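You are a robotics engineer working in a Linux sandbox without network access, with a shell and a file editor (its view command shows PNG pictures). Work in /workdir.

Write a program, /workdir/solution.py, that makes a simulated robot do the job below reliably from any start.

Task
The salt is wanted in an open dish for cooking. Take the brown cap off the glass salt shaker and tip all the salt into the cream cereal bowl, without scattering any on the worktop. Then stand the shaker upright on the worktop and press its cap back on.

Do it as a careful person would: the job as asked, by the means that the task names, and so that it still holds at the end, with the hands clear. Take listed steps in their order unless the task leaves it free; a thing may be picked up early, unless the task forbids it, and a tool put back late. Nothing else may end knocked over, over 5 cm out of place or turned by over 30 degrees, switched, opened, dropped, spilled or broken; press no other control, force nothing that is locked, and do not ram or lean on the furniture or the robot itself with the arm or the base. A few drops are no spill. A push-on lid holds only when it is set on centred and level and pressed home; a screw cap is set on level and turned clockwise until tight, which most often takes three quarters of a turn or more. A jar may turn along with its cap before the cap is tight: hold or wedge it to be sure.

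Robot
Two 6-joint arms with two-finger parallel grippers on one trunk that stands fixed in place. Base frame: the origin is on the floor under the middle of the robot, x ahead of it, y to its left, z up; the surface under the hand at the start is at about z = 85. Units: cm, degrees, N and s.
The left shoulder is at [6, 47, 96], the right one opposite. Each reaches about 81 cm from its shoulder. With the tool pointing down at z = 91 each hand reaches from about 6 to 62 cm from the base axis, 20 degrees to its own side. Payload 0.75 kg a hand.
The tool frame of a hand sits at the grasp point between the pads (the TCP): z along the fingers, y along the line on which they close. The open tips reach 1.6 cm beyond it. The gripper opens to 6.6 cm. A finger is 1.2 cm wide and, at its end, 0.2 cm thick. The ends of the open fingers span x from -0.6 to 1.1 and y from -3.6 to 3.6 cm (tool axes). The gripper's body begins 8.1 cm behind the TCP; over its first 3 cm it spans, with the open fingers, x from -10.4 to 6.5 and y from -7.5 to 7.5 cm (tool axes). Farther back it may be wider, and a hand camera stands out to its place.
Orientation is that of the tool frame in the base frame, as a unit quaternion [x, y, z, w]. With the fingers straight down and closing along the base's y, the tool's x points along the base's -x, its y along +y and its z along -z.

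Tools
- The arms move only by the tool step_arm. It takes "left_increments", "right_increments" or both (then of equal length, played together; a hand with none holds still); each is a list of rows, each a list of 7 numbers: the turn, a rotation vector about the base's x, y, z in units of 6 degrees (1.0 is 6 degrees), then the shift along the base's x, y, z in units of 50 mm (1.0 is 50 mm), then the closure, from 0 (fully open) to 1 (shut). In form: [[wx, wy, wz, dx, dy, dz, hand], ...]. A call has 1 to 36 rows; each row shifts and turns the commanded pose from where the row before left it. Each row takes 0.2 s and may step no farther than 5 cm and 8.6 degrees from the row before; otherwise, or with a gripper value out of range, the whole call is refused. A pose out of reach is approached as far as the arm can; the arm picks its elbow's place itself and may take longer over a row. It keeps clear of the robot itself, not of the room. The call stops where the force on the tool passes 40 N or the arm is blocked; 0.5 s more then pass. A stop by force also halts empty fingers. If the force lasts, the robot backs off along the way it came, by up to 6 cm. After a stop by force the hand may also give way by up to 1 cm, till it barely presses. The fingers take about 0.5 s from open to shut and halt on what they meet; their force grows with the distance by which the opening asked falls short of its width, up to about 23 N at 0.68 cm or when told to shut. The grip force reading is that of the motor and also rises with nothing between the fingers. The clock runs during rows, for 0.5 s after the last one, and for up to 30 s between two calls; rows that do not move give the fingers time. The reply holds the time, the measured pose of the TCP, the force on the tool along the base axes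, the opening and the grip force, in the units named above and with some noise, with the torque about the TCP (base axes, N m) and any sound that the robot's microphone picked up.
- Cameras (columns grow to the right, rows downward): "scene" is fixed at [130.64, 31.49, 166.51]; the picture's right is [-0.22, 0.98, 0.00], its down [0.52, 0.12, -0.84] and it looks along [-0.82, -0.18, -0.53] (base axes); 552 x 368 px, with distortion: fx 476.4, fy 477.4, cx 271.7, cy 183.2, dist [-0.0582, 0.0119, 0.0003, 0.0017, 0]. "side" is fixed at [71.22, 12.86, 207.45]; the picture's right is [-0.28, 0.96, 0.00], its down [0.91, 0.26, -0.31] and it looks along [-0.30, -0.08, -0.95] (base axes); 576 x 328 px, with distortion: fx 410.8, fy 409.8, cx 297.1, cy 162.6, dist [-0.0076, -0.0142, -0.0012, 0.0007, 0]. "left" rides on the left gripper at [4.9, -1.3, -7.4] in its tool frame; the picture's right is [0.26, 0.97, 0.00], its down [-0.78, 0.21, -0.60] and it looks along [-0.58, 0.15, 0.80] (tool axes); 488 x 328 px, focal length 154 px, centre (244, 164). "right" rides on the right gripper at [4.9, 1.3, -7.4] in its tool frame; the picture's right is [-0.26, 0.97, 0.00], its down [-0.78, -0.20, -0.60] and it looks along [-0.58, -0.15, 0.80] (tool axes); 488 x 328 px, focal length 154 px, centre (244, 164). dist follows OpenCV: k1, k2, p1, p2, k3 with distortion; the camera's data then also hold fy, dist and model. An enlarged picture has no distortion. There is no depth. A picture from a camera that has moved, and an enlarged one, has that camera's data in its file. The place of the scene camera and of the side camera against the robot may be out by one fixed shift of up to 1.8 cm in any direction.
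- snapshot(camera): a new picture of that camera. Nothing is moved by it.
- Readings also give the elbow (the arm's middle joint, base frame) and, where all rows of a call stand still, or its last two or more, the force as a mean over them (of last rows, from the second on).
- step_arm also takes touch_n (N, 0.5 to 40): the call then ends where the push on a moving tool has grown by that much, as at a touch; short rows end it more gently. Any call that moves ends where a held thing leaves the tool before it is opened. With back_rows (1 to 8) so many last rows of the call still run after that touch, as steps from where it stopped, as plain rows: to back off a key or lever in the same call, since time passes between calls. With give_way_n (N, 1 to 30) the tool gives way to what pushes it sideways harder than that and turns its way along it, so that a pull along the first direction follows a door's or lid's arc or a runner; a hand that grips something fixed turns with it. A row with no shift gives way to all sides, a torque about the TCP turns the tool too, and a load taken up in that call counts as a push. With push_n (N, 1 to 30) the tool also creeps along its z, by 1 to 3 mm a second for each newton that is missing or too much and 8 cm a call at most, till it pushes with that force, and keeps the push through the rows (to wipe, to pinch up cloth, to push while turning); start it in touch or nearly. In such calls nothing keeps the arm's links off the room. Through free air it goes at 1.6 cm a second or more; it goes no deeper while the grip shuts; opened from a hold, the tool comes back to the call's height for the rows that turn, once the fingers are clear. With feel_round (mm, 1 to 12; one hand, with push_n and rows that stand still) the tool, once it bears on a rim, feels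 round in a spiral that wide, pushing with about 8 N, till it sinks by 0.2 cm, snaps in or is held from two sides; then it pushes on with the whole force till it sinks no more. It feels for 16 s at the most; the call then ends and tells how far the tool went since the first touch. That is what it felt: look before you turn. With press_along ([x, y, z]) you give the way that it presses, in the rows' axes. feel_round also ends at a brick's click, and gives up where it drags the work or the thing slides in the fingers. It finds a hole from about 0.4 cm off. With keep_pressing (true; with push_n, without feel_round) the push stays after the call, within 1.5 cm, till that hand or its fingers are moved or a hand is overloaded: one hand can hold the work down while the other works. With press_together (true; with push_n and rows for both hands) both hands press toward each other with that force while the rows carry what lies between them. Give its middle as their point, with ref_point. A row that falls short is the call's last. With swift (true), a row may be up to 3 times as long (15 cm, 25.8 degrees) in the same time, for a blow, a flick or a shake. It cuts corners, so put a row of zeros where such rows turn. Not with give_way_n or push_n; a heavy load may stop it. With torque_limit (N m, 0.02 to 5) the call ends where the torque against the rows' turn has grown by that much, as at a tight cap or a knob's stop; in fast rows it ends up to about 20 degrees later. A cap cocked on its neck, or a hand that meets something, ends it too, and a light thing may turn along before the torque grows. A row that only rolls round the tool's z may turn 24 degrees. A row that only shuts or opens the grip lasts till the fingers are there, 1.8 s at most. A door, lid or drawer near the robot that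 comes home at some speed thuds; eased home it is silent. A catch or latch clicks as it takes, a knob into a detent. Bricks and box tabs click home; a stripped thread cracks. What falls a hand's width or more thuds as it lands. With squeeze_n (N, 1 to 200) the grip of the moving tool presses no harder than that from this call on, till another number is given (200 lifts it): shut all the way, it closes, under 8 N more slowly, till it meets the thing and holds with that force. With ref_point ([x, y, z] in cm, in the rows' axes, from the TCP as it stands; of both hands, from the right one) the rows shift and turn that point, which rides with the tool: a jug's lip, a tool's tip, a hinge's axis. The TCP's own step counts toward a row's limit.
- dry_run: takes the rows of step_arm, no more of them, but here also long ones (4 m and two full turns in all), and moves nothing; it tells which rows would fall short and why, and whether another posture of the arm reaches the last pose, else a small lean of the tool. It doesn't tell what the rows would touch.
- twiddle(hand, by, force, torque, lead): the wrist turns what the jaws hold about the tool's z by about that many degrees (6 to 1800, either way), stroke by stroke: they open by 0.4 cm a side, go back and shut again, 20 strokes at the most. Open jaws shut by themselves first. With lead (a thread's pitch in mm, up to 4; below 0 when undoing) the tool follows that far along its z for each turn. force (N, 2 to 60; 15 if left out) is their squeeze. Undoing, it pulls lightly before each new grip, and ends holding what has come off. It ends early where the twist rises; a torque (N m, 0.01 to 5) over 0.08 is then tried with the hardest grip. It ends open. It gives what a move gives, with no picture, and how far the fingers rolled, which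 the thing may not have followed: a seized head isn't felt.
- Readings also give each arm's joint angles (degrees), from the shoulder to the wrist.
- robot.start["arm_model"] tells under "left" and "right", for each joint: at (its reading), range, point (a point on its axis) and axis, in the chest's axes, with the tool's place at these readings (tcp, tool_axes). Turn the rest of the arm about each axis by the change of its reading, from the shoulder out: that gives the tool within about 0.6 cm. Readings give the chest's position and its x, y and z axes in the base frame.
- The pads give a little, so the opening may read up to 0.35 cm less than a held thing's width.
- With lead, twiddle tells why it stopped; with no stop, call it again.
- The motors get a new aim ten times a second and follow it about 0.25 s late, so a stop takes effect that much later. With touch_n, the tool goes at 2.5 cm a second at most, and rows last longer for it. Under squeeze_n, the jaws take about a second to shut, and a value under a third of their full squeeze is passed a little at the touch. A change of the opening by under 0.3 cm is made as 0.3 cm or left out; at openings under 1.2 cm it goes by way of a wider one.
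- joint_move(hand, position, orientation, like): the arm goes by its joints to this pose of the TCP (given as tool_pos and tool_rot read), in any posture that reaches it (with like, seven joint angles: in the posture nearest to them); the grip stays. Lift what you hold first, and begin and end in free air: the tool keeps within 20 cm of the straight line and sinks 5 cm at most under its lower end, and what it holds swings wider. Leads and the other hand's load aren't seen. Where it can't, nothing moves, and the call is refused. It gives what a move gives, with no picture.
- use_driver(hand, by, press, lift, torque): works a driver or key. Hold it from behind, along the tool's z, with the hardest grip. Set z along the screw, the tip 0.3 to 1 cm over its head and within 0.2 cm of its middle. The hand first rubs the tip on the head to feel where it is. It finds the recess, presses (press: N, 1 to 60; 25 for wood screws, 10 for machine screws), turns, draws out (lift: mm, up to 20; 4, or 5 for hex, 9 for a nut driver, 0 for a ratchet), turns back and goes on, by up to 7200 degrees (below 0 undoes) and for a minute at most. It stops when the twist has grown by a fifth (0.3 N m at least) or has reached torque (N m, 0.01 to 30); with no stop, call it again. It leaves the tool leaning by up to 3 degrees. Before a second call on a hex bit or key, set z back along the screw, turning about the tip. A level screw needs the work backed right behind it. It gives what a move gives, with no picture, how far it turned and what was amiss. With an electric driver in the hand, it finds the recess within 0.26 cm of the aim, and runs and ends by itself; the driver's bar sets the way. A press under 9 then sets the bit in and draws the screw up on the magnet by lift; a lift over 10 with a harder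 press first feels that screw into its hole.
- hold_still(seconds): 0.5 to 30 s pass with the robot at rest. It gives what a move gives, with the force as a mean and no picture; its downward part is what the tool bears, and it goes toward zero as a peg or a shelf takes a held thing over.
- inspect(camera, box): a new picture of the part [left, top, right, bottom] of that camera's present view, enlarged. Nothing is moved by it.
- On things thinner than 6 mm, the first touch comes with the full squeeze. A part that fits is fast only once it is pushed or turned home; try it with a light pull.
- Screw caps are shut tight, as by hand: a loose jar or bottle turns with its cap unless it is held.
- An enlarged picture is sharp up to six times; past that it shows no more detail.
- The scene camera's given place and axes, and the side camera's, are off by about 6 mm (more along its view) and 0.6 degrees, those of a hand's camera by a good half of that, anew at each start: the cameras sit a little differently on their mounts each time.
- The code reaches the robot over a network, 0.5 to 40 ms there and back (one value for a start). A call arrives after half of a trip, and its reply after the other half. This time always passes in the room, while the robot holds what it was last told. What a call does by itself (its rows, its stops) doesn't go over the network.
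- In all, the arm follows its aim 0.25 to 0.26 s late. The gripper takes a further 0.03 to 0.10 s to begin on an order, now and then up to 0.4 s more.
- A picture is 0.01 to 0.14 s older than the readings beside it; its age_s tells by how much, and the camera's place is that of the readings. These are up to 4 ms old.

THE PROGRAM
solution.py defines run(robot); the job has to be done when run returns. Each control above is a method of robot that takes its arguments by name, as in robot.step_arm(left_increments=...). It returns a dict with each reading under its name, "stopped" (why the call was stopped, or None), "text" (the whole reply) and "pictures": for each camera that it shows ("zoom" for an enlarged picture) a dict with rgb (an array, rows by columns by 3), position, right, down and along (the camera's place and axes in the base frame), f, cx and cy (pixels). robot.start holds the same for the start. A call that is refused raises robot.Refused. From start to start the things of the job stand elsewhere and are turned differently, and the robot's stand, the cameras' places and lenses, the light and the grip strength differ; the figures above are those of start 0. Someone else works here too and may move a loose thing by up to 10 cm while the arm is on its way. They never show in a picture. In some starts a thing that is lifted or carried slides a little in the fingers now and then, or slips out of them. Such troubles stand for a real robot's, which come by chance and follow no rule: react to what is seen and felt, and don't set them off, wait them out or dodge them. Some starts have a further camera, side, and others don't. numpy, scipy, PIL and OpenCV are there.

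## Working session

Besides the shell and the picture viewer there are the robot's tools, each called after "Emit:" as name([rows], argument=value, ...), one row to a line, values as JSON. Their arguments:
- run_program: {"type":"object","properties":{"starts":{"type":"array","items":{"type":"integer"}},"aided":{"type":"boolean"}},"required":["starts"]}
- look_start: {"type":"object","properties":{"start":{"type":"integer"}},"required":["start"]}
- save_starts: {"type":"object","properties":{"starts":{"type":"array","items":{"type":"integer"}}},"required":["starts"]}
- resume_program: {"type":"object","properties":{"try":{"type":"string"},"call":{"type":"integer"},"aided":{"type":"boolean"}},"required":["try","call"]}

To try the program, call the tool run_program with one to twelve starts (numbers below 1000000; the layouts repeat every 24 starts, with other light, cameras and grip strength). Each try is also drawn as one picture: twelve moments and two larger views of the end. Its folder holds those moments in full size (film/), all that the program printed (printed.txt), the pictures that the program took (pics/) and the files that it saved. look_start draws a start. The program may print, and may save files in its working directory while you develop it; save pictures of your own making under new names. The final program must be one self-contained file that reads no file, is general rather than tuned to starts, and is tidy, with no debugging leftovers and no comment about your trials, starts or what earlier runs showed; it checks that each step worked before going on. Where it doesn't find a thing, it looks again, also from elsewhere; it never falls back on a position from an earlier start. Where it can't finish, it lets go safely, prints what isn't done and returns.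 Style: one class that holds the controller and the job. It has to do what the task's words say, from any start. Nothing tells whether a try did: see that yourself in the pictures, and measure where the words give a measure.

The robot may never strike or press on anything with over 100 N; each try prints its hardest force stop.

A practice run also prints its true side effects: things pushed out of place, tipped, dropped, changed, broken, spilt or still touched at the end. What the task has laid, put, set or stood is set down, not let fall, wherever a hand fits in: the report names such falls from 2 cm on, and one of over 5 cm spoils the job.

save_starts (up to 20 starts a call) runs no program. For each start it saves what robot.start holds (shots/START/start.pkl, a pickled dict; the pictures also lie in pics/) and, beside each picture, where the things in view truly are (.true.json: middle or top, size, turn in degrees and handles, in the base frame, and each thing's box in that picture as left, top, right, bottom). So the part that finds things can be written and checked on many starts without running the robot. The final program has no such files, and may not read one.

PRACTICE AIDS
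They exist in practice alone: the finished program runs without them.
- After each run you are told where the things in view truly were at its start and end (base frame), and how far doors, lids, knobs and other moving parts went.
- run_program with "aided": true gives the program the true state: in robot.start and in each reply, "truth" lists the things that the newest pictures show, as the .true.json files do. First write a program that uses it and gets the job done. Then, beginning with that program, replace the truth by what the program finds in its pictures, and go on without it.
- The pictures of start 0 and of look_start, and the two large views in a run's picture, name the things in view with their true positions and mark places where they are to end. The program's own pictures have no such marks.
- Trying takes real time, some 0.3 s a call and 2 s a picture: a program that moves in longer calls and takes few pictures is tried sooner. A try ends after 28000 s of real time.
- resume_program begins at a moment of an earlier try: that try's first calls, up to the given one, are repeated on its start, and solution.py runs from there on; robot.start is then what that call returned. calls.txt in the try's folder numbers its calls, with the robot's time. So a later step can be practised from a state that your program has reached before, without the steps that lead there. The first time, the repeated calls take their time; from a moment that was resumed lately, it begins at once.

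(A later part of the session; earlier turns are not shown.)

View /workdir/dev/t.png

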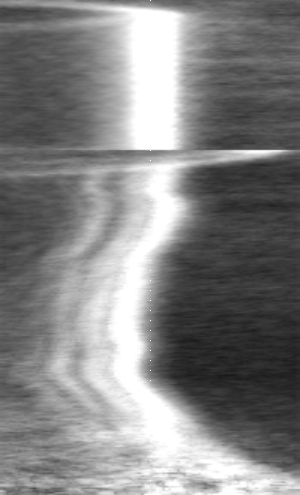

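```bash
cd /workdir; ls; ls dev runs; cat dev/lib.py
```

```text
dev
pics
runs
shots
solution.py
start0
dev:
am17.py
e1.py
e2.py
e3.py
e4.py
e5.py
lib.py
lib2.py
m_scene_0.png
m_scene_1.png
m_side_0.png
m_side_1.png
mk.sh
mont.py
o_0.png
o_1.png
o_10_0.png
o_10_1.png
o_10_2.png
o_10_3.png
o_10_4.png
o_10_5.png
o_11_0.png
o_11_1.png
o_11_2.png
o_11_3.png
o_11_4.png
o_11_5.png
o_15_0.png
o_15_1.png
o_15_2.png
o_15_3.png
o_15_4.png
o_15_5.png
o_17_0.png
o_17_1.png
o_17_2.png
o_17_3.png
o_17_4.png
o_17_5.png
o_2.png
o_3_0.png
o_3_1.png
o_3_2.png
o_3_3.png
o_3_4.png
o_3_5.png
o_4_0.png
o_4_1.png
o_4_2.png
o_4_3.png
o_4_4.png
o_4_5.png
pio.py
prof.py
survey.py
t.png
t1.py
t2.py
t3.py
t4.py
tile.py
vis.py

runs:
003_start13
004_start2
005_start10
005_start11
005_start15
005_start17
005_start3
005_start4
006_start17
007_start17
008_start17
009_start17
010_start17
011_start17
import numpy as np, pickle, cv2, time
from scipy.spatial.transform import Rotation as Rot
np.set_printoptions(precision=2, suppress=True, linewidth=200)
UP=np.array([0,0,1.])
def rotv(v): return Rot.from_rotvec(np.radians(v)).as_matrix()
def logr(R): return np.degrees(Rot.from_matrix(R).as_rotvec())
def tool_R(yaw,pitch,roll=0):
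    y,p=np.radians([yaw,pitch])
    z=np.array([np.cos(y)*np.cos(p),np.sin(y)*np.cos(p),-np.sin(p)])
    yy=np.array([-np.sin(y),np.cos(y),0])
    return np.column_stack([np.cross(yy,z),yy,z])@rotv([0,0,roll])
J6=[0,1,3,4,5,6]
class Kin:
    def __init__(s,start,h):
        m=start['arm_model'][h]; c=np.array(start['chest position'])
        s.at=np.array(m['at'])[J6]; s.rng=np.array(m['range'])[J6]
        s.pt=np.array(m['point'])[J6]+c; s.ax=np.array(m['axis'])[J6]; s.ax/=np.linalg.norm(s.ax,axis=1)[:,None]
        s.tcp=np.array(m['tcp'])+c; s.R0=Rot.from_matrix(np.array(m['tool_axes']).T).as_matrix()
    def fk(s,q):
        R=np.eye(3); t=np.zeros(3); P=[];A=[]
        Rs=Rot.from_rotvec(s.ax*np.radians(q-s.at)[:,None]).as_matrix()
        for i in range(6):
            P.append(R@s.pt[i]+t); A.append(R@s.ax[i])
            t=t+R@(s.pt[i]-Rs[i]@s.pt[i]); R=R@Rs[i]
        return R@s.tcp+t,R@s.R0,np.array(P),np.array(A)
    def ik(s,p,R,q,it=60):
        q=np.array(q,float)
        for _ in range(it):
            t,M,P,A=s.fk(q)
            e=np.r_[p-t,20*np.radians(logr(R@M.T))]
            if np.linalg.norm(e)<0.02: break
            J=np.vstack([np.cross(A,t-P).T,20*A.T])
            d=np.degrees(J.T@np.linalg.solve(J@J.T+0.3*np.eye(6),e))
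            q=np.clip(q+d*min(1,20/np.abs(d).max()),s.rng[:,0],s.rng[:,1])
        return q,np.linalg.norm(e)
class Bot:
    def __init__(s,robot):
        s.r=robot; s.last=robot.start; s.truth=robot.start.get('truth')
        s.kin={h:Kin(robot.start,h) for h in('left','right')} if 'arm_model' in robot.start else None
        s.grip={h:float(s.last[h+'_finger_force']>5) for h in('left','right')}
        s.cmd={h:s.pose(h) for h in s.grip}
    def pose(s,h): return np.array(s.last[h+'_tool_pos']),Rot.from_quat(s.last[h+'_tool_rot']).as_matrix()
    def q(s,h): return np.array(s.last[h+'_joint angles'])[J6]
    def F(s,h): return np.array(s.last[h+'_ft_force'])
    def w(s,h): return s.last[h+'_gripper_width']
    def take(s,r):
        if 'time_s' in r: s.last=r
        if r.get('truth'): s.truth=r['truth']
        if r.get('stopped'): print('   STOPPED',r['stopped'])
        for l in r['text'].split('\n'):
            if not l.startswith(('left_','right_','chest','time_s','left joints','right joints','taken','stop')) and 'times; it has' not in l: print('   >>',l)
        return r
    def thing(s,n):
        c=[t for t in s.truth if t['name']==n and (n!='lid' or t['size'][2]>3)]
        return c[0] if c else None
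    def rows(s,h,dp,dr,v=3.,w=6.,n=None):
        n=n or max(1,int(np.ceil(max(np.linalg.norm(dp)/v,np.linalg.norm(dr)/w))))
        return [[*(np.array(dr)/n/6),*(np.array(dp)/n/5),s.grip[h]]]*n
    def step(s,h,rows,**k):
        for i in range(0,len(rows),36):
            r=s.take(s.r.step_arm(**{h+'_increments':[[float(x) for x in r] for r in rows[i:i+36]]},**k))
            if r['stopped']: break
        return r
    def rel(s,h,dp=(0,0,0),dr=(0,0,0),v=3.,w=6.,n=None,**k): return s.step(h,s.rows(h,dp,dr,v,w,n),**k)
    def to(s,h,p,R=None,it=1,**k):
        for i in range(it):
            t,M=s.pose(h)
            r=s.rel(h,np.array(p)-t,logr((M if R is None else R)@M.T),**k)
        return r
    def jm(s,h,p,R,like=None):
        k={} if like is None else dict(like=[float(x) for x in np.insert(like,2,0)])
        return s.take(s.r.joint_move(hand=h,position=[float(x) for x in p],orientation=[float(x) for x in Rot.from_matrix(R).as_quat()],**k))
    def close(s,h,g,n=1,**k):
        s.grip[h]=g; return s.rel(h,n=n,**k)
    def show(s,h,tag='',p=None,R=None):
        t,M=s.pose(h)
        e='' if p is None else f' err {t-p} {logr(M@R.T)}'
        print(f"{s.last['time_s']:6.1f} {tag} {h} {t} q {s.q(h)} F {s.F(h)} w {s.w(h)} gf {s.last[h+'_finger_force']}"+e)
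    def snap(s,c):
        return s.take(s.r.snapshot(camera=c))['pictures'][c]
    def zoom(s,c,box):
        return s.take(s.r.inspect(camera=c,box=[int(round(b)) for b in box]))['pictures']['zoom']
    def look(s,c,pt,rad,cam=None):
        p=cam or (s.r.start['pictures'][c] if c in('scene','side') else s.snap(c))
        u,v,z=proj(p,pt); w=p['f']*rad/z; H,W=p['rgb'].shape[:2]
        return s.zoom(c,[max(0,u-w*W/H),max(0,v-w),min(W,u+w*W/H),min(H,v+w)])
    def true(s,tag=''):
        print('   TRUE',tag,[(n,t['centre'],t['tilt'],t['yaw']) for n in('salt shaker','lid','cereal bowl') for t in [s.thing(n)] if t])
def proj(p,x):
    d=np.asarray(x)-p['position']; z=d@p['along']
    return p['cx']+p['f']*(d@p['right'])/z,p['cy']+p.get('fy',p['f'])*(d@p['down'])/z,z
def radial(h,p): return np.degrees(np.arctan2(p[1]-(47 if h=='left' else -47),p[0]-6))
```

```bash
cd /workdir; cat dev/vis.py; cat dev/lib2.py; cat dev/mk.sh
```

```text
from scipy.ndimage import gaussian_filter1d
CAP_R, CAP_H, CAP_SEAT, GLASS_H = 1.85, 3.6, 9.2, 10.4
PROFILE = np.array([[0.3,2.45],[1,2.65],[2,2.79],[3,2.76],[4,2.58],[5,2.28],[6,1.94],[7,1.64],[8,1.47],[9,1.48],[10.4,1.5]])
def unit(v):
    v=np.asarray(v,float); return v/np.linalg.norm(v,axis=-1,keepdims=True)
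def project(pic,X):
    d=np.asarray(X,float)-pic['position']; z=np.maximum(d@pic['along'],0.3)
    x,y=d@pic['right']/z,d@pic['down']/z
    if 'dist' in pic:
        k1,k2,p1,p2,_=pic['dist']; s=np.minimum(x*x+y*y,1.5); k=1+k1*s+k2*s*s
        x,y=x*k+2*p1*x*y+p2*(s+2*x*x),y*k+p1*(s+2*y*y)+2*p2*x*y
    return np.stack([pic['cx']+pic['f']*x,pic['cy']+pic.get('fy',pic['f'])*y],-1)
def ray(pic,u,v):
    return unit(pic['along']+(u-pic['cx'])/pic['f']*pic['right']+(v-pic['cy'])/pic.get('fy',pic['f'])*pic['down'])
def sample(img,uv):
    uv=np.asarray(uv,np.float32); m=uv.reshape(-1,uv.shape[-2],2)
    out=cv2.remap(img,m[...,0],m[...,1],cv2.INTER_LINEAR,borderMode=cv2.BORDER_REPLICATE)
    return out.reshape(uv.shape[:-1]+img.shape[2:])
def inside(pic,uv,m=2):
    H,W=pic['rgb'].shape[:2]
    return (uv[...,0]>=m)&(uv[...,0]<W-m)&(uv[...,1]>=m)&(uv[...,1]<H-m)
def chroma(rgb):
    l=np.log(np.asarray(rgb,np.float32)+4)
    return np.stack([l[...,0]-l[...,1],l[...,1]-l[...,2],l[...,1]],-1)
def frame(axis,toward):
    e1=unit(toward-(toward@axis)*axis); return np.column_stack([e1,np.cross(axis,e1),axis])
def flank(h,r,eye):
    """outline points of a turned body: (point, tangent, inner point) in a frame whose x faces the eye"""
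    s=np.gradient(r,h); c=(r+s*(eye[2]-h))/eye[0]; ok=np.abs(c)<0.95; out=[]
    for sign in(1,-1):
        X=np.c_[r*c,sign*r*np.sqrt(np.clip(1-c*c,0,1)),h]
        out.append(np.stack([X,np.gradient(X,axis=0),X*[0,0,1]],1)[ok])
    return np.vstack(out)
def arc(h,r,a0,a1,n,inner):
    a=np.linspace(a0,a1,n); X=np.c_[r*np.cos(a),r*np.sin(a),h+0*a]
    return np.stack([X,np.c_[-np.sin(a),np.cos(a),0*a],0*X+[0,0,inner]],1)
def cyl_end(h,r,mid,eye,n):
    t=np.arccos(min(r/eye[0],1)); faced=(eye[2]-h)*(h-mid)>0
    return arc(h,r,*((t+.25,2*np.pi-t-.25) if faced else (-t+.25,t-.25)),n,mid)
def cap_outline(eye,lift=0.):
    lo,hi=lift-CAP_H/2,lift+CAP_H/2; h=np.linspace(lo+.25,hi-.25,16)
    t=np.arccos(min(CAP_R/eye[0],1))-.25
    return np.vstack([flank(h,CAP_R+0*h,eye),cyl_end(hi,CAP_R,lift,eye,16),arc(lo,CAP_R,-t,t,16,lift) if lift else cyl_end(lo,CAP_R,0,eye,16)])
def glass_outline(eye,lo,hi):
    h=np.arange(lo,hi,0.25)
    from scipy.interpolate import PchipInterpolator
    return flank(h,PchipInterpolator(*PROFILE.T)(h),eye)
def shape_capped(eye): # origin: cap centre
    o=np.array([0,0,11.]); g=glass_outline(eye+o,1,8.9); g[:,0]-=o; g[:,2]-=o
    c=cap_outline(eye,1e-6)
    return np.vstack([c,g]),np.r_[np.ones(len(c),bool),np.zeros(len(g),bool)]
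def shape_cap(eye):
    c=cap_outline(eye); return c,np.ones(len(c),bool)
def brownness(pic,tone):
    c=chroma(cv2.GaussianBlur(pic['rgb'],(0,0),1.0))
    t=tone[:2]/np.linalg.norm(tone[:2]); d=c[...,:2]-tone[:2]
    return np.exp(-0.5*((d@t/0.16)**2+(d@[t[1],-t[0]]/0.08)**2+((c[...,2]-tone[2])/0.8)**2)).astype(np.float32)
def edges(pic,brown,shape,P,A,reach):
    F=frame(A,pic['position']-P); o,iscap=shape((pic['position']-P)@F)
    X=P+o[:,0]@F.T; uv=project(pic,X); T=unit(project(pic,X+0.01*o[:,1]@F.T)-uv)
    N=T[:,::-1]*[1,-1]; N*=np.sign(np.sum(N*(uv-project(pic,P+o[:,2]@F.T)),1)+1e-9)[:,None]
    ok=inside(pic,uv,3); X,uv,T,N,iscap=X[ok],uv[ok],T[ok],N[ok],iscap[ok]
    scale=pic['f']/((P-pic['position'])@pic['along']); K=int(reach*scale)+8
    pts=uv[:,None,None]+np.arange(-K,K+1)[None,None,:,None]*N[:,None,None]+np.array([-3,-1.5,0,1.5,3])[None,:,None,None]*T[:,None,None]
    strip=np.log(sample(pic['rgb'],pts).astype(np.float32)+20)
    g=np.linalg.norm(gaussian_filter1d(strip.mean(1),1.0,axis=1,order=1),axis=2)
    along=np.linalg.norm(gaussian_filter1d(strip[:,3:].mean(1)-strip[:,:2].mean(1),1.5,axis=1),axis=2)/4.5
    g=np.maximum(g-along,0); E=g/(g+0.03)
    E*=inside(pic,pts[:,2],1)
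    if brown is not None:
        b=sample(brown,pts).mean(1); k=max(2,int(0.06*scale)); cs=np.pad(b,((0,0),(4*k,4*k)),'edge'); n=b.shape[1]
        bin_=np.maximum(cs[:,3*k:3*k+n],0.8*cs[:,k:k+n]); bout=cs[:,5*k:5*k+n]
        E[iscap]=(2*g/(g+0.06)*np.sqrt(bin_)*(1-0.7*bout)+0.3*np.maximum(bin_-bout,0))[iscap]
    D=[np.broadcast_to(e,X.shape) for e in np.eye(3)]+[np.cross(e,X-P)*np.pi/180 for e in np.eye(3)]
    J=np.stack([np.sum(N*(project(pic,X+0.01*d)-uv),1)/0.01 for d in D],1)
    return E,J,K,scale,uv,N,iscap
def fit(pic,shape,P,A,spread,tilt,tone=None,dbg=None):
    """spread: 3x3 sqrt cov or scalar"""
    rng=np.random.default_rng(0); P=np.array(P,float); A=unit(A)
    brown=None if tone is None else brownness(pic,tone)
    F=frame(A,pic['position']-P)
    L=np.zeros((6,5)); L[:3,:3]=spread if np.ndim(spread) else np.eye(3)*spread; L[3:,3:]=F[:,:2]*tilt
    P0,A0=P,A; x=np.zeros(5); C=np.eye(5)
    def pose(x):
        d=L@x; return P0+d[:3],rotv(d[3:])@A0
    for rnd in range(4):
        P,A=pose(x); S=np.linalg.cholesky(C)
        v=unit(P-pic['position']); lat=(np.eye(3)-np.outer(v,v))@(L@S)[:3]
        reach=min(3*np.linalg.norm(lat,2)+0.3*np.linalg.norm((L@S)[3:],2)+0.1,4)
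        E,J,K,scale,uv,N,iscap=edges(pic,brown,shape,P,A,reach)
        if len(E)<12: return P,A,0.,0.
        G=J@L; x0=x.copy(); rows=np.arange(len(E))
        for it in range(4):
            S=np.linalg.cholesky(C); width=np.median(np.linalg.norm(G@S,axis=1))
            Es=gaussian_filter1d(E,max(0.6,width/5),axis=1); Es=Es*(E.max(1).mean()/max(Es.max(1).mean(),1e-6))
            xs=x+rng.standard_normal((1500,5))@S.T; xs[0]=x
            d=np.clip((xs-x0)@G.T+K,0,2*K-1e-3); i=d.astype(int); f=d-i
            sc=(Es[rows,i]*(1-f)+Es[rows,i+1]*f).sum(1)-0.5*(xs**2).sum(1)
            top=xs[np.argsort(-sc)[:60]]; w=np.linspace(2,0.05,60)**2; w/=w.sum()
            x=w@top; C=0.8*((top-x).T*w)@(top-x)*1.3+0.15*C+1e-7*np.eye(5)
        if rnd<2: C=C*2
    P,A=pose(x); E,J,K,scale,uv,N,iscap=edges(pic,brown,shape,P,A,0.3)
    e=E[:,K-1:K+2].max(1)
    if dbg is not None: dbg.update(uv=uv,e=e,iscap=iscap,N=N,E=E,K=K,scale=scale)
    return P,A,(e[iscap].mean() if iscap.any() else 0.),(e[~iscap].mean() if (~iscap).any() else 0.)
def find_cap(pic,P,reach):
    """the most cap-like brown patch within reach of P: centre and tone"""
    eye=pic['position']; depth=(P-eye)@pic['along']; r=pic['f']*CAP_R/depth; k=max(1.,r/8)
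    small=cv2.resize(pic['rgb'],None,fx=1/k,fy=1/k,interpolation=cv2.INTER_AREA); c=chroma(small); r/=k
    def box(a,s): s=2*int(s)+1; return cv2.blur(a,(s,s))
    m=box(c,0.6*r); var=box(c*c,0.6*r)-m*m
    sat=(c[...,0]+c[...,1]); wide=int(1.7*r)*2+1
    yy,xx=np.mgrid[:wide,:wide]-wide//2; ring=((np.hypot(xx,yy)>1.35*r)&(np.hypot(xx,yy)<1.7*r)).astype(np.float32)
    around=cv2.filter2D(sat,-1,ring/ring.sum())
    score=np.exp(-0.5*(((m[...,0]-0.40)/0.14)**2+((m[...,1]-0.36)/0.16)**2+((m[...,0]-m[...,1]-0.04)/0.1)**2+(var[...,0]+var[...,1])/0.06**2))*np.clip((m[...,0]+m[...,1]-around)/0.35,0,1)
    yy,xx=np.mgrid[:score.shape[0],:score.shape[1]]; u,v=(project(pic,P)+.5)/k-.5
    score*=np.exp(-0.5*(np.hypot(xx-u,yy-v)/(r*reach/CAP_R))**4)
    score=cv2.GaussianBlur(score,(0,0),0.3*r)
    y,x=np.unravel_index(score.argmax(),score.shape)
    return eye+ray(pic,(x+.5)*k-.5,(y+.5)*k-.5)*np.linalg.norm(P-eye),m[y,x],score[y,x]
def along_view(pic,P,lat,deep):
    v=unit(P-pic['position']); return lat*np.eye(3)+(deep-lat)*np.outer(v,v)
def draw(pic,dbg):
    im=pic['rgb'].copy()
    for (u,v),e in zip(dbg['uv'],dbg['e']): cv2.circle(im,(int(u*16),int(v*16)),16,(0,255,0) if e>0.4 else (255,0,0),-1,cv2.LINE_AA,4)
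    return im
MOUTH_R,MOUTH_IN=1.5,1.33
def shape_mouth(eye,low=8.4):
    o=np.array([0,0,GLASS_H]); g=glass_outline(eye+o,low,10.2); g[:,0]-=o; g[:,2]-=o
    c=np.vstack([g,arc(0,MOUTH_R,0,6.15,44,0),arc(0,MOUTH_IN,0,6.15,44,0)])
    return c,np.zeros(len(c),bool)
def resid(d):
    E,K=d['E'],d['K']; k=max(3,int(0.15*d['scale'])); w=E[:,K-k:K+k+1]
    return (w.argmax(1)-k)/d['scale'],w.max(1)
def align(a,b):
    c=np.cross(a,b); s=np.linalg.norm(c)
    return np.eye(3) if s<1e-9 else rotv(c/s*np.degrees(np.arctan2(s,a@b)))
def zoom_on(b,cam,name,pts,pad=1.0):
    uv=project(cam,np.array(pts)); H,W=cam['rgb'].shape[:2]
    m=pad*cam['f']/max(2,(np.mean(pts,0)-cam['position'])@cam['along'])
    lo=uv.min(0)-m; hi=uv.max(0)+m; c=(lo+hi)/2; h=min(H,max(hi[1]-lo[1],(hi[0]-lo[0])*H/W,H/6)); w=h*W/H
    x=np.clip(c[0]-w/2,0,W-w); y=np.clip(c[1]-h/2,0,H-h)
    return b.zoom(name,[x,y,x+w,y+h])
def see(b,h,P,A,wide=False,tag=''):
    cam=b.snap(h)
    if wide:
        P,tone,sc=find_cap(cam,P,4)
    z=zoom_on(b,cam,h,[P+2*A,P-7*A],1.5)
    P1,tone,sc=find_cap(z,P,1.5); d={}
    P,A,q1,q2=fit(z,shape_capped,P1,A,along_view(z,P1,0.3,1.0 if wide else 0.5),4 if wide else 2,tone,d)
    t,M=b.pose(h)
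    print('   see',h,P,np.degrees(A[:2]),'q %.2f %.2f'%(q1,q2),'in tool',(P-t)@M)
    return P,A
def approach(b,h,S,yaw,pitch,height,seed):
    R0=tool_R(yaw,pitch); d0=tool_R(yaw,0)[:,2]
    P=np.r_[S[:2],96.]; A=UP
    p=P-d0*10+[0,0,6]
    jpath(b,h,ikb(b,h,p+[0,0,5],R0)); b.to(h,p,R0,it=2); b.show(h,'pre',p,R0)
    P,A=see(b,h,P,A,True)
    if h=='left': b.close(h,0.17)
    for back,up in((5,1.5),(3,0),(.3,0),(.3,0)):
        T=align(UP,A); R=T@R0; p=P+A*(height-11+up)-T@d0*back
        b.to(h,p,R,it=2,v=1.5); b.show(h,'app',p,R)
        P,A1=see(b,h,P,A); A=unit(A+A1)
    return P,A
def ikb(b,h,p,R):
    k=b.kin[h]; best=None; w=p-20*R[:,2]; a=radial(h,w)*(-1 if h=='left' else 1)
    for s in(-90,90,0):
        q,e=k.ik(p,R,[a,5,110,s,40,-s])
        if e<0.1 and q[4]>0: return q
    raise RuntimeError('no ik')
def jpath(b,h,q1,vmax=4.,**kw):
    k=b.kin[h]; q0=b.q(h); n=max(2,int(np.abs(q1-q0).max()/7)+1)
    while True:
        P=[k.fk(q0+(q1-q0)*s)[:2] for s in np.linspace(0,1,n+1)]
        d=[(B[0]-A[0],logr(B[1]@A[1].T)) for A,B in zip(P,P[1:])]
        if max(np.linalg.norm(x[0]) for x in d)<vmax and max(np.linalg.norm(x[1]) for x in d)<8: break
        n+=2
    print('   jpath',q0,q1,n,'minz',min(x[0][2] for x in P))
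    return b.step(h,[[*(r/6),*(t/5),b.grip[h]] for t,r in d],**kw)
#!/bin/bash
cd /workdir; (cat dev/lib.py dev/vis.py dev/lib2.py dev/$1.py; cat <<'X'

_run=run
def run(robot):
    import sys, traceback
    out=sys.stdout; sys.stdout=open('log.txt','w')
    try: _run(robot)
    except Exception: print(traceback.format_exc()); out.write(traceback.format_exc()[-400:])
    sys.stdout.close(); sys.stdout=out
X
) > solution.py
```

```bash
cd /workdir; cat dev/e3.py; echo ------; cat dev/e5.py; echo -----; cat dev/t4.py; cat dev/pio.py; cat dev/tile.py
```

```text
def run(robot):
    b=Bot(robot)
    S=np.array(b.thing('salt shaker')['centre'])
    yl,yr=-95,radial('right',S)-12
    b.rel('left',[0,15,0])
    Pr,Ar=approach(b,'right',S,yr,15,7.1,[50,20,100,-40,-20,40])
    b.close('right',1,n=5); b.show('right','closed'); b.snap('side'); b.true()
    see(b,'right',Pr,Ar)
    Pl,Al=approach(b,'left',S,yl,25,11.8,[40,0,120,-80,-20,80])
    b.close('left',1,n=5); b.show('left','closed'); b.snap('side'); b.true()
    see(b,'left',Pl,Al); b.look('scene',S,14)
    for i in range(8):
        b.rel('left',Al*0.7); b.snap('scene'); print(b.pose('left')[0],b.F('left'),b.pose('right')[0],b.F('right'),b.w('left'),b.w('right'),[(t['centre'],t['tilt']) for t in map(b.thing,('salt shaker','lid'))])
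    for h,P in(('left',Pl),('right',Pr)):
        cam=b.snap(h); zoom_on(b,cam,h,[P+[0,0,5],P-[0,0,4]],1.5); zoom_on(b,cam,h,[P-[0,0,1]],2)
    b.look('scene',S+[0,0,4],9); b.look('side',S+[0,0,4],9)
------
AM={'arm_model': {'left': {'at': [59.49, 10.47, 0.0, 55.9, -0.04, 114.27, 59.42], 'range': [[-175.0, 175.0], [-104.0, 70.0], [0.0, 0.0], [2.0, 178.0], [-175.0, 175.0], [-105.0, 126.0], [-175.0, 175.0]], 'point': [[6.0, 47.0, -4.8], [6.0, 47.0, 0.0], [6.0, 47.0, 0.0], [11.74, 37.26, 28.42], [21.04, 21.47, 36.44], [25.69, 13.58, 40.45], [25.64, 13.68, 29.97]], 'axis': [[0.0, 0.0, -1.0], [0.8615, 0.5077, 0.0], [0.0, 0.0, 0.0], [0.8615, 0.5077, 0.0], [-0.4651, 0.7893, -0.4009], [0.8614, 0.508, 0.0007], [0.0051, -0.0099, 0.9999]], 'slides': [False, False, False, False, False, False, False], 'tcp': [25.6, 13.78, 20.47], 'tool_axes': [[-1.0, 0.0001, 0.0043], [0.0002, 1.0, 0.0099], [-0.0043, 0.0099, -0.9999]]}, 'right': {'at': [59.78, 16.32, 0.0, 47.39, 0.02, 116.95, 59.58], 'range': [[-175.0, 175.0], [-104.0, 70.0], [0.0, 0.0], [2.0, 178.0], [-175.0, 175.0], [-105.0, 126.0], [-175.0, 175.0]], 'point': [[6.0, -47.0, -4.81], [6.0, -47.0, 0.0], [6.0, -47.0, 0.0], [13.12, -34.78, 27.12], [22.15, -19.28, 35.98], [26.66, -11.54, 40.41], [26.59, -11.64, 29.93]], 'axis': [[0.0, 0.0, 1.0], [-0.8641, 0.5034, 0.0], [0.0, 0.0, 0.0], [-0.8641, 0.5034, 0.0], [0.4513, 0.7747, 0.4429], [-0.8642, 0.5032, 0.0004], [-0.0061, -0.0098, -0.9999]], 'slides': [False, False, False, False, False, False, False], 'tcp': [26.54, -11.73, 20.43], 'tool_axes': [[-1.0, -0.0027, 0.0053], [-0.0028, 0.9999, -0.0098], [-0.0053, -0.0098, -0.9999]]}}, 'chest position': [-0.0, 0.01, 96.01]}
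FIX={'scene': {'position': [103.18, 49.2, 164.74], 'right': [-0.7452, 0.6669, 0.0], 'down': [0.3998, 0.4468, -0.8003], 'along': [-0.5337, -0.5964, -0.5996], 'f': 476.4, 'cx': 271.7, 'cy': 183.2, 'fy': 477.4, 'dist': [-0.0582, 0.0119, 0.0003, 0.0017, 0.0], 'model': 'radial', 'age_s': 0.076}, 'side': {'position': [62.93, 15.08, 196.42], 'right': [-0.939, 0.3439, 0.0], 'down': [0.333, 0.9091, -0.2503], 'along': [-0.0861, -0.235, -0.9682], 'f': 449.5, 'cx': 297.1, 'cy': 162.6, 'fy': 448.4, 'dist': [-0.0076, -0.0142, -0.0012, 0.0007, 0.0], 'model': 'radial', 'age_s': 0.04}}
def follow(b,h,poses,**kw):
    rows=[]; t,M=poses[0]
    for p,R in poses[1:]:
        rows+=b.rows(h,p-t,logr(R@M.T),v=kw.get('v',3),w=kw.get('w',7)); t,M=p,R
    return b.step(h,rows)
def run(robot):
    b=Bot(robot); b.kin={h:Kin(AM,h) for h in('left','right')}
    sc=b.snap('scene'); sd=b.snap('side'); h='right'
    B=np.array([51.1,-15.8,85])+[2.1,-0.8,0.9]
    t,M=b.pose(h); A=unit([-0.047,-0.033,1]); m=(np.array([49.03,9.51,96.95])-0.6*A-t)@M
    b.rel('left',[0,10,3]); b.rel(h,[0,0,9],v=1.5); b.show(h,'lifted')
    R0=tool_R(10,15)
    def pose(roll,H,R0=R0):
        R=R0@rotv([0,0,-roll]); return B+[0,0,H]-R@m,R
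    b.to(h,*pose(0,19),it=2,v=2); b.show(h,'over')
    prev=pose(0,19)
    for roll,H in((45,17.5),(70,15),(85,13),(100,13),(115,13),(130,13),(150,13.5),(180,14),(180,14)):
        new=pose(roll,H); follow(b,h,[prev,new],w=4); prev=new
        b.show(h,str(roll),*new); b.look('scene',B+[-2,0,8],13,sc); b.true()
    b.look('side',B+[-2,0,3],13,sd); b.snap(h)
    follow(b,h,[prev,pose(130,15),pose(70,17),pose(0,20)]); b.look('side',B+[-2,0,3],13,sd); b.snap(h)
-----
import sys,glob; sys.path.insert(0,'dev')
exec(open('dev/lib.py').read()); exec(open('dev/vis.py').read()); from pio import load
from scipy.interpolate import PchipInterpolator
if len(sys.argv)>1: PROFILE=np.array(eval(sys.argv[1]))
data=[]
for s in [3,4,10,15,17,11]:
    for i,(h,last,truth,cam,z) in enumerate(pickle.load(open(f'runs/005_start{s}/log.pkl','rb'))):
        T=np.array([t for t in truth if t['name']=='lid' and t['size'][2]>3][0]['centre'])
        P,tone,sc=find_cap(z,T,4); P,A,q1,q2=fit(z,shape_capped,P,UP,along_view(z,P,0.4,1.2),4,tone)
        data.append((z,P,A)); F=tool_R(radial(h,T),0)
        print('%5.2f %5.1f |'%(((P-T)@F)[2],np.degrees(A@F)[2]),end='\n' if i==5 else '')
hs=np.arange(0,13.2,0.04); offs=np.arange(-0.5,0.5,0.01); acc=np.zeros((len(hs),len(offs))); cnt=acc.copy()
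rr=np.where(hs<9.2,PchipInterpolator(*PROFILE.T)(hs),1.85); sl=np.where(hs<9.2,PchipInterpolator(*PROFILE.T).derivative()(hs),0)
for z,P,A in data:
    F=frame(A,z['position']-P); O=P-11*A; eye=(z['position']-O)@F
    r=rr[:,None]+offs; c=np.clip((r+sl[:,None]*(eye[2]-hs[:,None]))/eye[0],-.95,.95)
    for sg in(1,-1):
        X=np.stack([r*c,sg*r*np.sqrt(1-c*c),hs[:,None]+0*r],-1)@F.T+O; uv=project(z,X)
        v=np.log(sample(z['rgb'].astype(np.float32),uv)+20); g=np.linalg.norm(np.gradient(v,axis=1),axis=2)*5; g=g/(g+0.05); ok=inside(z,uv)
        acc+=g*ok; cnt+=ok
m=acc/np.maximum(cnt,1)
for h in np.arange(1,12.6,0.5):
    i=int(h/0.04); w=m[i-2:i+3].mean(0); print('%.1f r %.2f peak %+.2f (%.2f) n %d'%(h,rr[i],offs[w.argmax()],w.max(),cnt[i,50]),end=' | ' if h%1==0 else '\n')
im=cv2.resize((np.clip((m[::-1]-0.1)/0.6,0,1)*255).astype(np.uint8),None,fx=3,fy=1.5); im[::10,150]=255
cv2.imwrite('dev/t.png',im)
import json, cv2, numpy as np
def load(f):
    f=f[:-4] if f.endswith('.png') else f
    p=json.load(open(f+'.json'))
    for k in('position','right','down','along','dist'):
        if k in p: p[k]=np.array(p[k],float)
    p['rgb']=cv2.imread(f+'.png')[...,::-1].copy(); return p
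import sys, cv2, numpy as np
out=sys.argv[1]; n=int(sys.argv[2]); W=int(sys.argv[3]); ims=[]
for f in sys.argv[4:]:
    im=cv2.imread(f); H=int(W*0.68); s=min(W/im.shape[1],H/im.shape[0])
    im=cv2.resize(im,None,fx=s,fy=s,interpolation=cv2.INTER_AREA if s<1 else cv2.INTER_CUBIC); c=np.zeros((H,W,3),np.uint8); c[:im.shape[0],:im.shape[1]]=im[:H,:W]
    p=f.split('/'); cv2.putText(c,(p[-3].split('_')[-1]+' ' if len(p)>2 else '')+p[-1][:-4],(4,14),0,0.45,(0,255,255),1); ims.append(c)
while len(ims)%n: ims.append(np.zeros_like(ims[0]))
cv2.imwrite(out,np.vstack([np.hstack(ims[i:i+n]) for i in range(0,len(ims),n)]))
```

```bash
cd /workdir; python dev/t4.py "[[0.3,2.65],[1,2.72],[1.5,2.79],[2,2.82],[2.5,2.77],[3,2.69],[3.5,2.61],[4,2.51],[4.5,2.35],[5,2.20],[5.5,2.05],[6,1.88],[6.5,1.75],[7,1.66],[7.5,1.57],[8,1.50],[8.5,1.50],[9.2,1.53],[10.4,1.58]]"; cat runs/011_start17/log.txt | tail -40; cat shots/17/*.true.json 2>/dev/null | head -c 1500; ls shots/17 shots/17/pics; nproc; free -g
```

```text
-0.17   1.4 |-0.02   2.0 | 0.10  -1.1 | 0.16  -0.1 | 0.46   2.5 | 0.41   1.3 |
-0.00  -0.3 | 0.32   3.2 |-0.17   0.8 | 0.15   0.3 | 0.24   0.9 | 0.31   1.6 |
 0.24   0.8 | 0.30   0.7 | 0.24   1.2 | 1.66   0.5 | 1.59   1.8 | 1.47   1.6 |
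-0.62   2.3 |-0.18   1.8 |-0.16   2.4 | 0.43  -2.8 | 0.20   0.9 | 0.17  -0.4 |
 0.02   0.9 | 0.10  -0.1 |-0.06   0.4 | 0.63  -0.3 | 0.72   1.5 | 0.69   0.9 |
 0.55   1.1 | 0.91   3.7 | 0.46   1.9 | 0.48   0.7 | 0.65   1.7 | 0.63   1.9 |
1.0 r 2.72 peak +0.08 (0.73) n 27 | 1.5 r 2.79 peak +0.03 (0.82) n 34
2.0 r 2.82 peak +0.01 (0.82) n 47 | 2.5 r 2.77 peak -0.02 (0.82) n 50
3.0 r 2.69 peak -0.02 (0.83) n 55 | 3.5 r 2.61 peak -0.02 (0.82) n 57
4.0 r 2.51 peak -0.02 (0.82) n 58 | 4.5 r 2.36 peak -0.01 (0.81) n 61
5.0 r 2.20 peak -0.02 (0.79) n 62 | 5.5 r 2.06 peak -0.02 (0.77) n 62
6.0 r 1.88 peak -0.01 (0.75) n 64 | 6.5 r 1.75 peak -0.01 (0.76) n 65
7.0 r 1.66 peak +0.00 (0.75) n 69 | 7.5 r 1.57 peak +0.00 (0.78) n 70
8.0 r 1.50 peak -0.01 (0.74) n 71 | 8.5 r 1.50 peak +0.01 (0.71) n 72
9.0 r 1.52 peak +0.25 (0.58) n 72 | 9.5 r 1.85 peak +0.00 (0.84) n 72
10.0 r 1.85 peak +0.01 (0.84) n 72 | 10.5 r 1.85 peak +0.02 (0.85) n 72
11.0 r 1.85 peak +0.01 (0.83) n 72 | 11.5 r 1.85 peak +0.02 (0.83) n 72
12.0 r 1.85 peak +0.02 (0.82) n 72 | 12.5 r 1.85 peak +0.02 (0.80) n 72
  43.1 lifted right [48.86  9.64 98.06] q [  56.7   41.7   70.8 -118.5   15.6  121.8] F [ 0.6  1.3 -9.1] w 3.51 gf 29.1
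  47.3 over right [ 52.54 -16.97 102.23] q [  44.3   14.4  108.7 -112.6   36.6  127.8] F [ 5.7  7.4 -1.2] w 3.51 gf 29.4
  50.2 45 right [ 53.3  -19.49 100.85] q [  39.9   13.5  112.5 -120.9   32.9   90.1] F [11.2 12.2 -7.5] w 3.51 gf 29.5 err [-0.18 -0.27  0.21] [1.08 0.68 0.65]
   TRUE  [('salt shaker', [52.3, -19.3, 99.4], 42, -8.0), ('lid', [47.0, 20.0, 103.6], 1, 4.0), ('cereal bowl', [51.1, -15.8, 88.4], 0, -35.0)]
  52.2 70 right [ 53.8  -20.42 100.43] q [  38.    13.5  113.4 -125.6   31.5   69.3] F [ 7.9  7.8 -3.3] w 3.51 gf 29.3 err [-0.18 -0.37  0.97] [1.57 0.88 1.32]
   TRUE  [('salt shaker', [53.1, -20.6, 99.5], 66, 10.0), ('lid', [47.0, 20.0, 103.6], 1, 4.0), ('cereal bowl', [51.1, -15.8, 88.4], 0, -35.0)]
  53.5 85 right [ 54.01 -20.8  100.33] q [  37.1   13.5  114.  -128.8   31.4   57.7] F [2.2 3.2 1.4] w 3.51 gf 29.2 err [-0.25 -0.57  1.94] [2.47 0.6  1.64]
   TRUE  [('salt shaker', [53.4, -21.1, 99.8], 79, 21.0), ('lid', [47.0, 20.0, 103.6], 1, 4.0), ('cereal bowl', [51.1, -15.8, 88.4], 0, -35.0)]
  54.8 100 right [ 54.03 -20.79  99.95] q [  37.1   13.5  113.4 -125.3   29.6   38.6] F [-6.1 -2.9 -5. ] w 3.51 gf 28.6 err [-0.48 -0.63  0.61] [1.31 2.28 1.66]
   TRUE  [('salt shaker', [53.6, -21.1, 100.0], 94, 32.0), ('lid', [47.0, 20.0, 103.6], 1, 4.0), ('cereal bowl', [51.1, -15.8, 88.4], 0, -35.0)]
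  56.2 115 right [ 54.31 -20.56 100.3 ] q [  37.1   13.5  111.7 -120.9   28.    18.8] F [-2.6 -2.5 -7.4] w 3.51 gf 29.2 err [-0.39 -0.72  0.05] [0.76 3.38 1.64]
   TRUE  [('salt shaker', [54.0, -20.6, 100.8], 107, 41.0), ('lid', [47.0, 20.0, 103.7], 1, 4.0), ('cereal bowl', [51.1, -15.8, 88.4], 0, -35.0)]
  57.5 130 right [ 54.58 -20.08 101.03] q [  37.6   13.4  109.5 -114.8   27.2   -2.4] F [-2.  -1.2 -7.9] w 3.49 gf 29.0 err [-0.25 -0.79 -0.03] [0.42 4.11 1.24]
   TRUE  [('salt shaker', [54.3, -19.9, 102.0], 120, 48.0), ('lid', [47.0, 20.0, 103.7], 1, 4.0), ('cereal bowl', [51.1, -15.8, 88.4], 0, -35.0)]
  59.2 150 right [ 54.63 -18.88 102.37] q [  39.1   13.4  106.3 -105.8   27.4  -31.5] F [-1.4 -2.1 -7.3] w 3.49 gf 29.0 err [-0.24 -0.6  -0.02] [0.09 4.41 0.91]
   TRUE  [('salt shaker', [54.4, -18.2, 103.9], 135, 54.0), ('lid', [47.0, 20.0, 103.7], 1, 4.0), ('cereal bowl', [51.1, -15.8, 88.4], 0, -35.0)]
  61.3 180 right [ 54.4  -17.16 104.57] q [ 41.6  13.3 102.  -96.8  29.6 -70. ] F [-7.4 -9.8 -2.5] w 3.49 gf 28.7 err [-0.28 -0.76  1.16] [0.5  3.83 0.04]
   TRUE  [('salt shaker', [54.0, -15.5, 106.4], 148, 58.0), ('lid', [47.0, 20.0, 103.7], 1, 4.0), ('cereal bowl', [51.1, -15.8, 88.4], 0, -35.0)]
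  62.1 180 right [ 54.41 -17.14 104.6 ] q [ 41.6  13.3 102.  -96.8  29.6 -70.1] F [-7.9 -8.6 -1.6] w 3.49 gf 29.0 err [-0.27 -0.74  1.19] [0.5  3.83 0.04]
   TRUE  [('salt shaker', [54.0, -15.5, 106.5], 148, 58.0), ('lid', [47.0, 20.0, 103.7], 1, 4.0), ('cereal bowl', [51.1, -15.8, 88.4], 0, -35.0)]
shots/17:
pics
start.pkl

shots/17/pics:
000_left.json
000_left.png
000_left.true.json
000_right.json
000_right.png
000_right.true.json
000_scene.json
000_scene.png
000_scene.true.json
000_side.json
000_side.png
000_side.true.json
2
               total        used        free      shared  buff/cache   available
Mem:               3           0           3           0           0           3
Swap:              0           0           0
```

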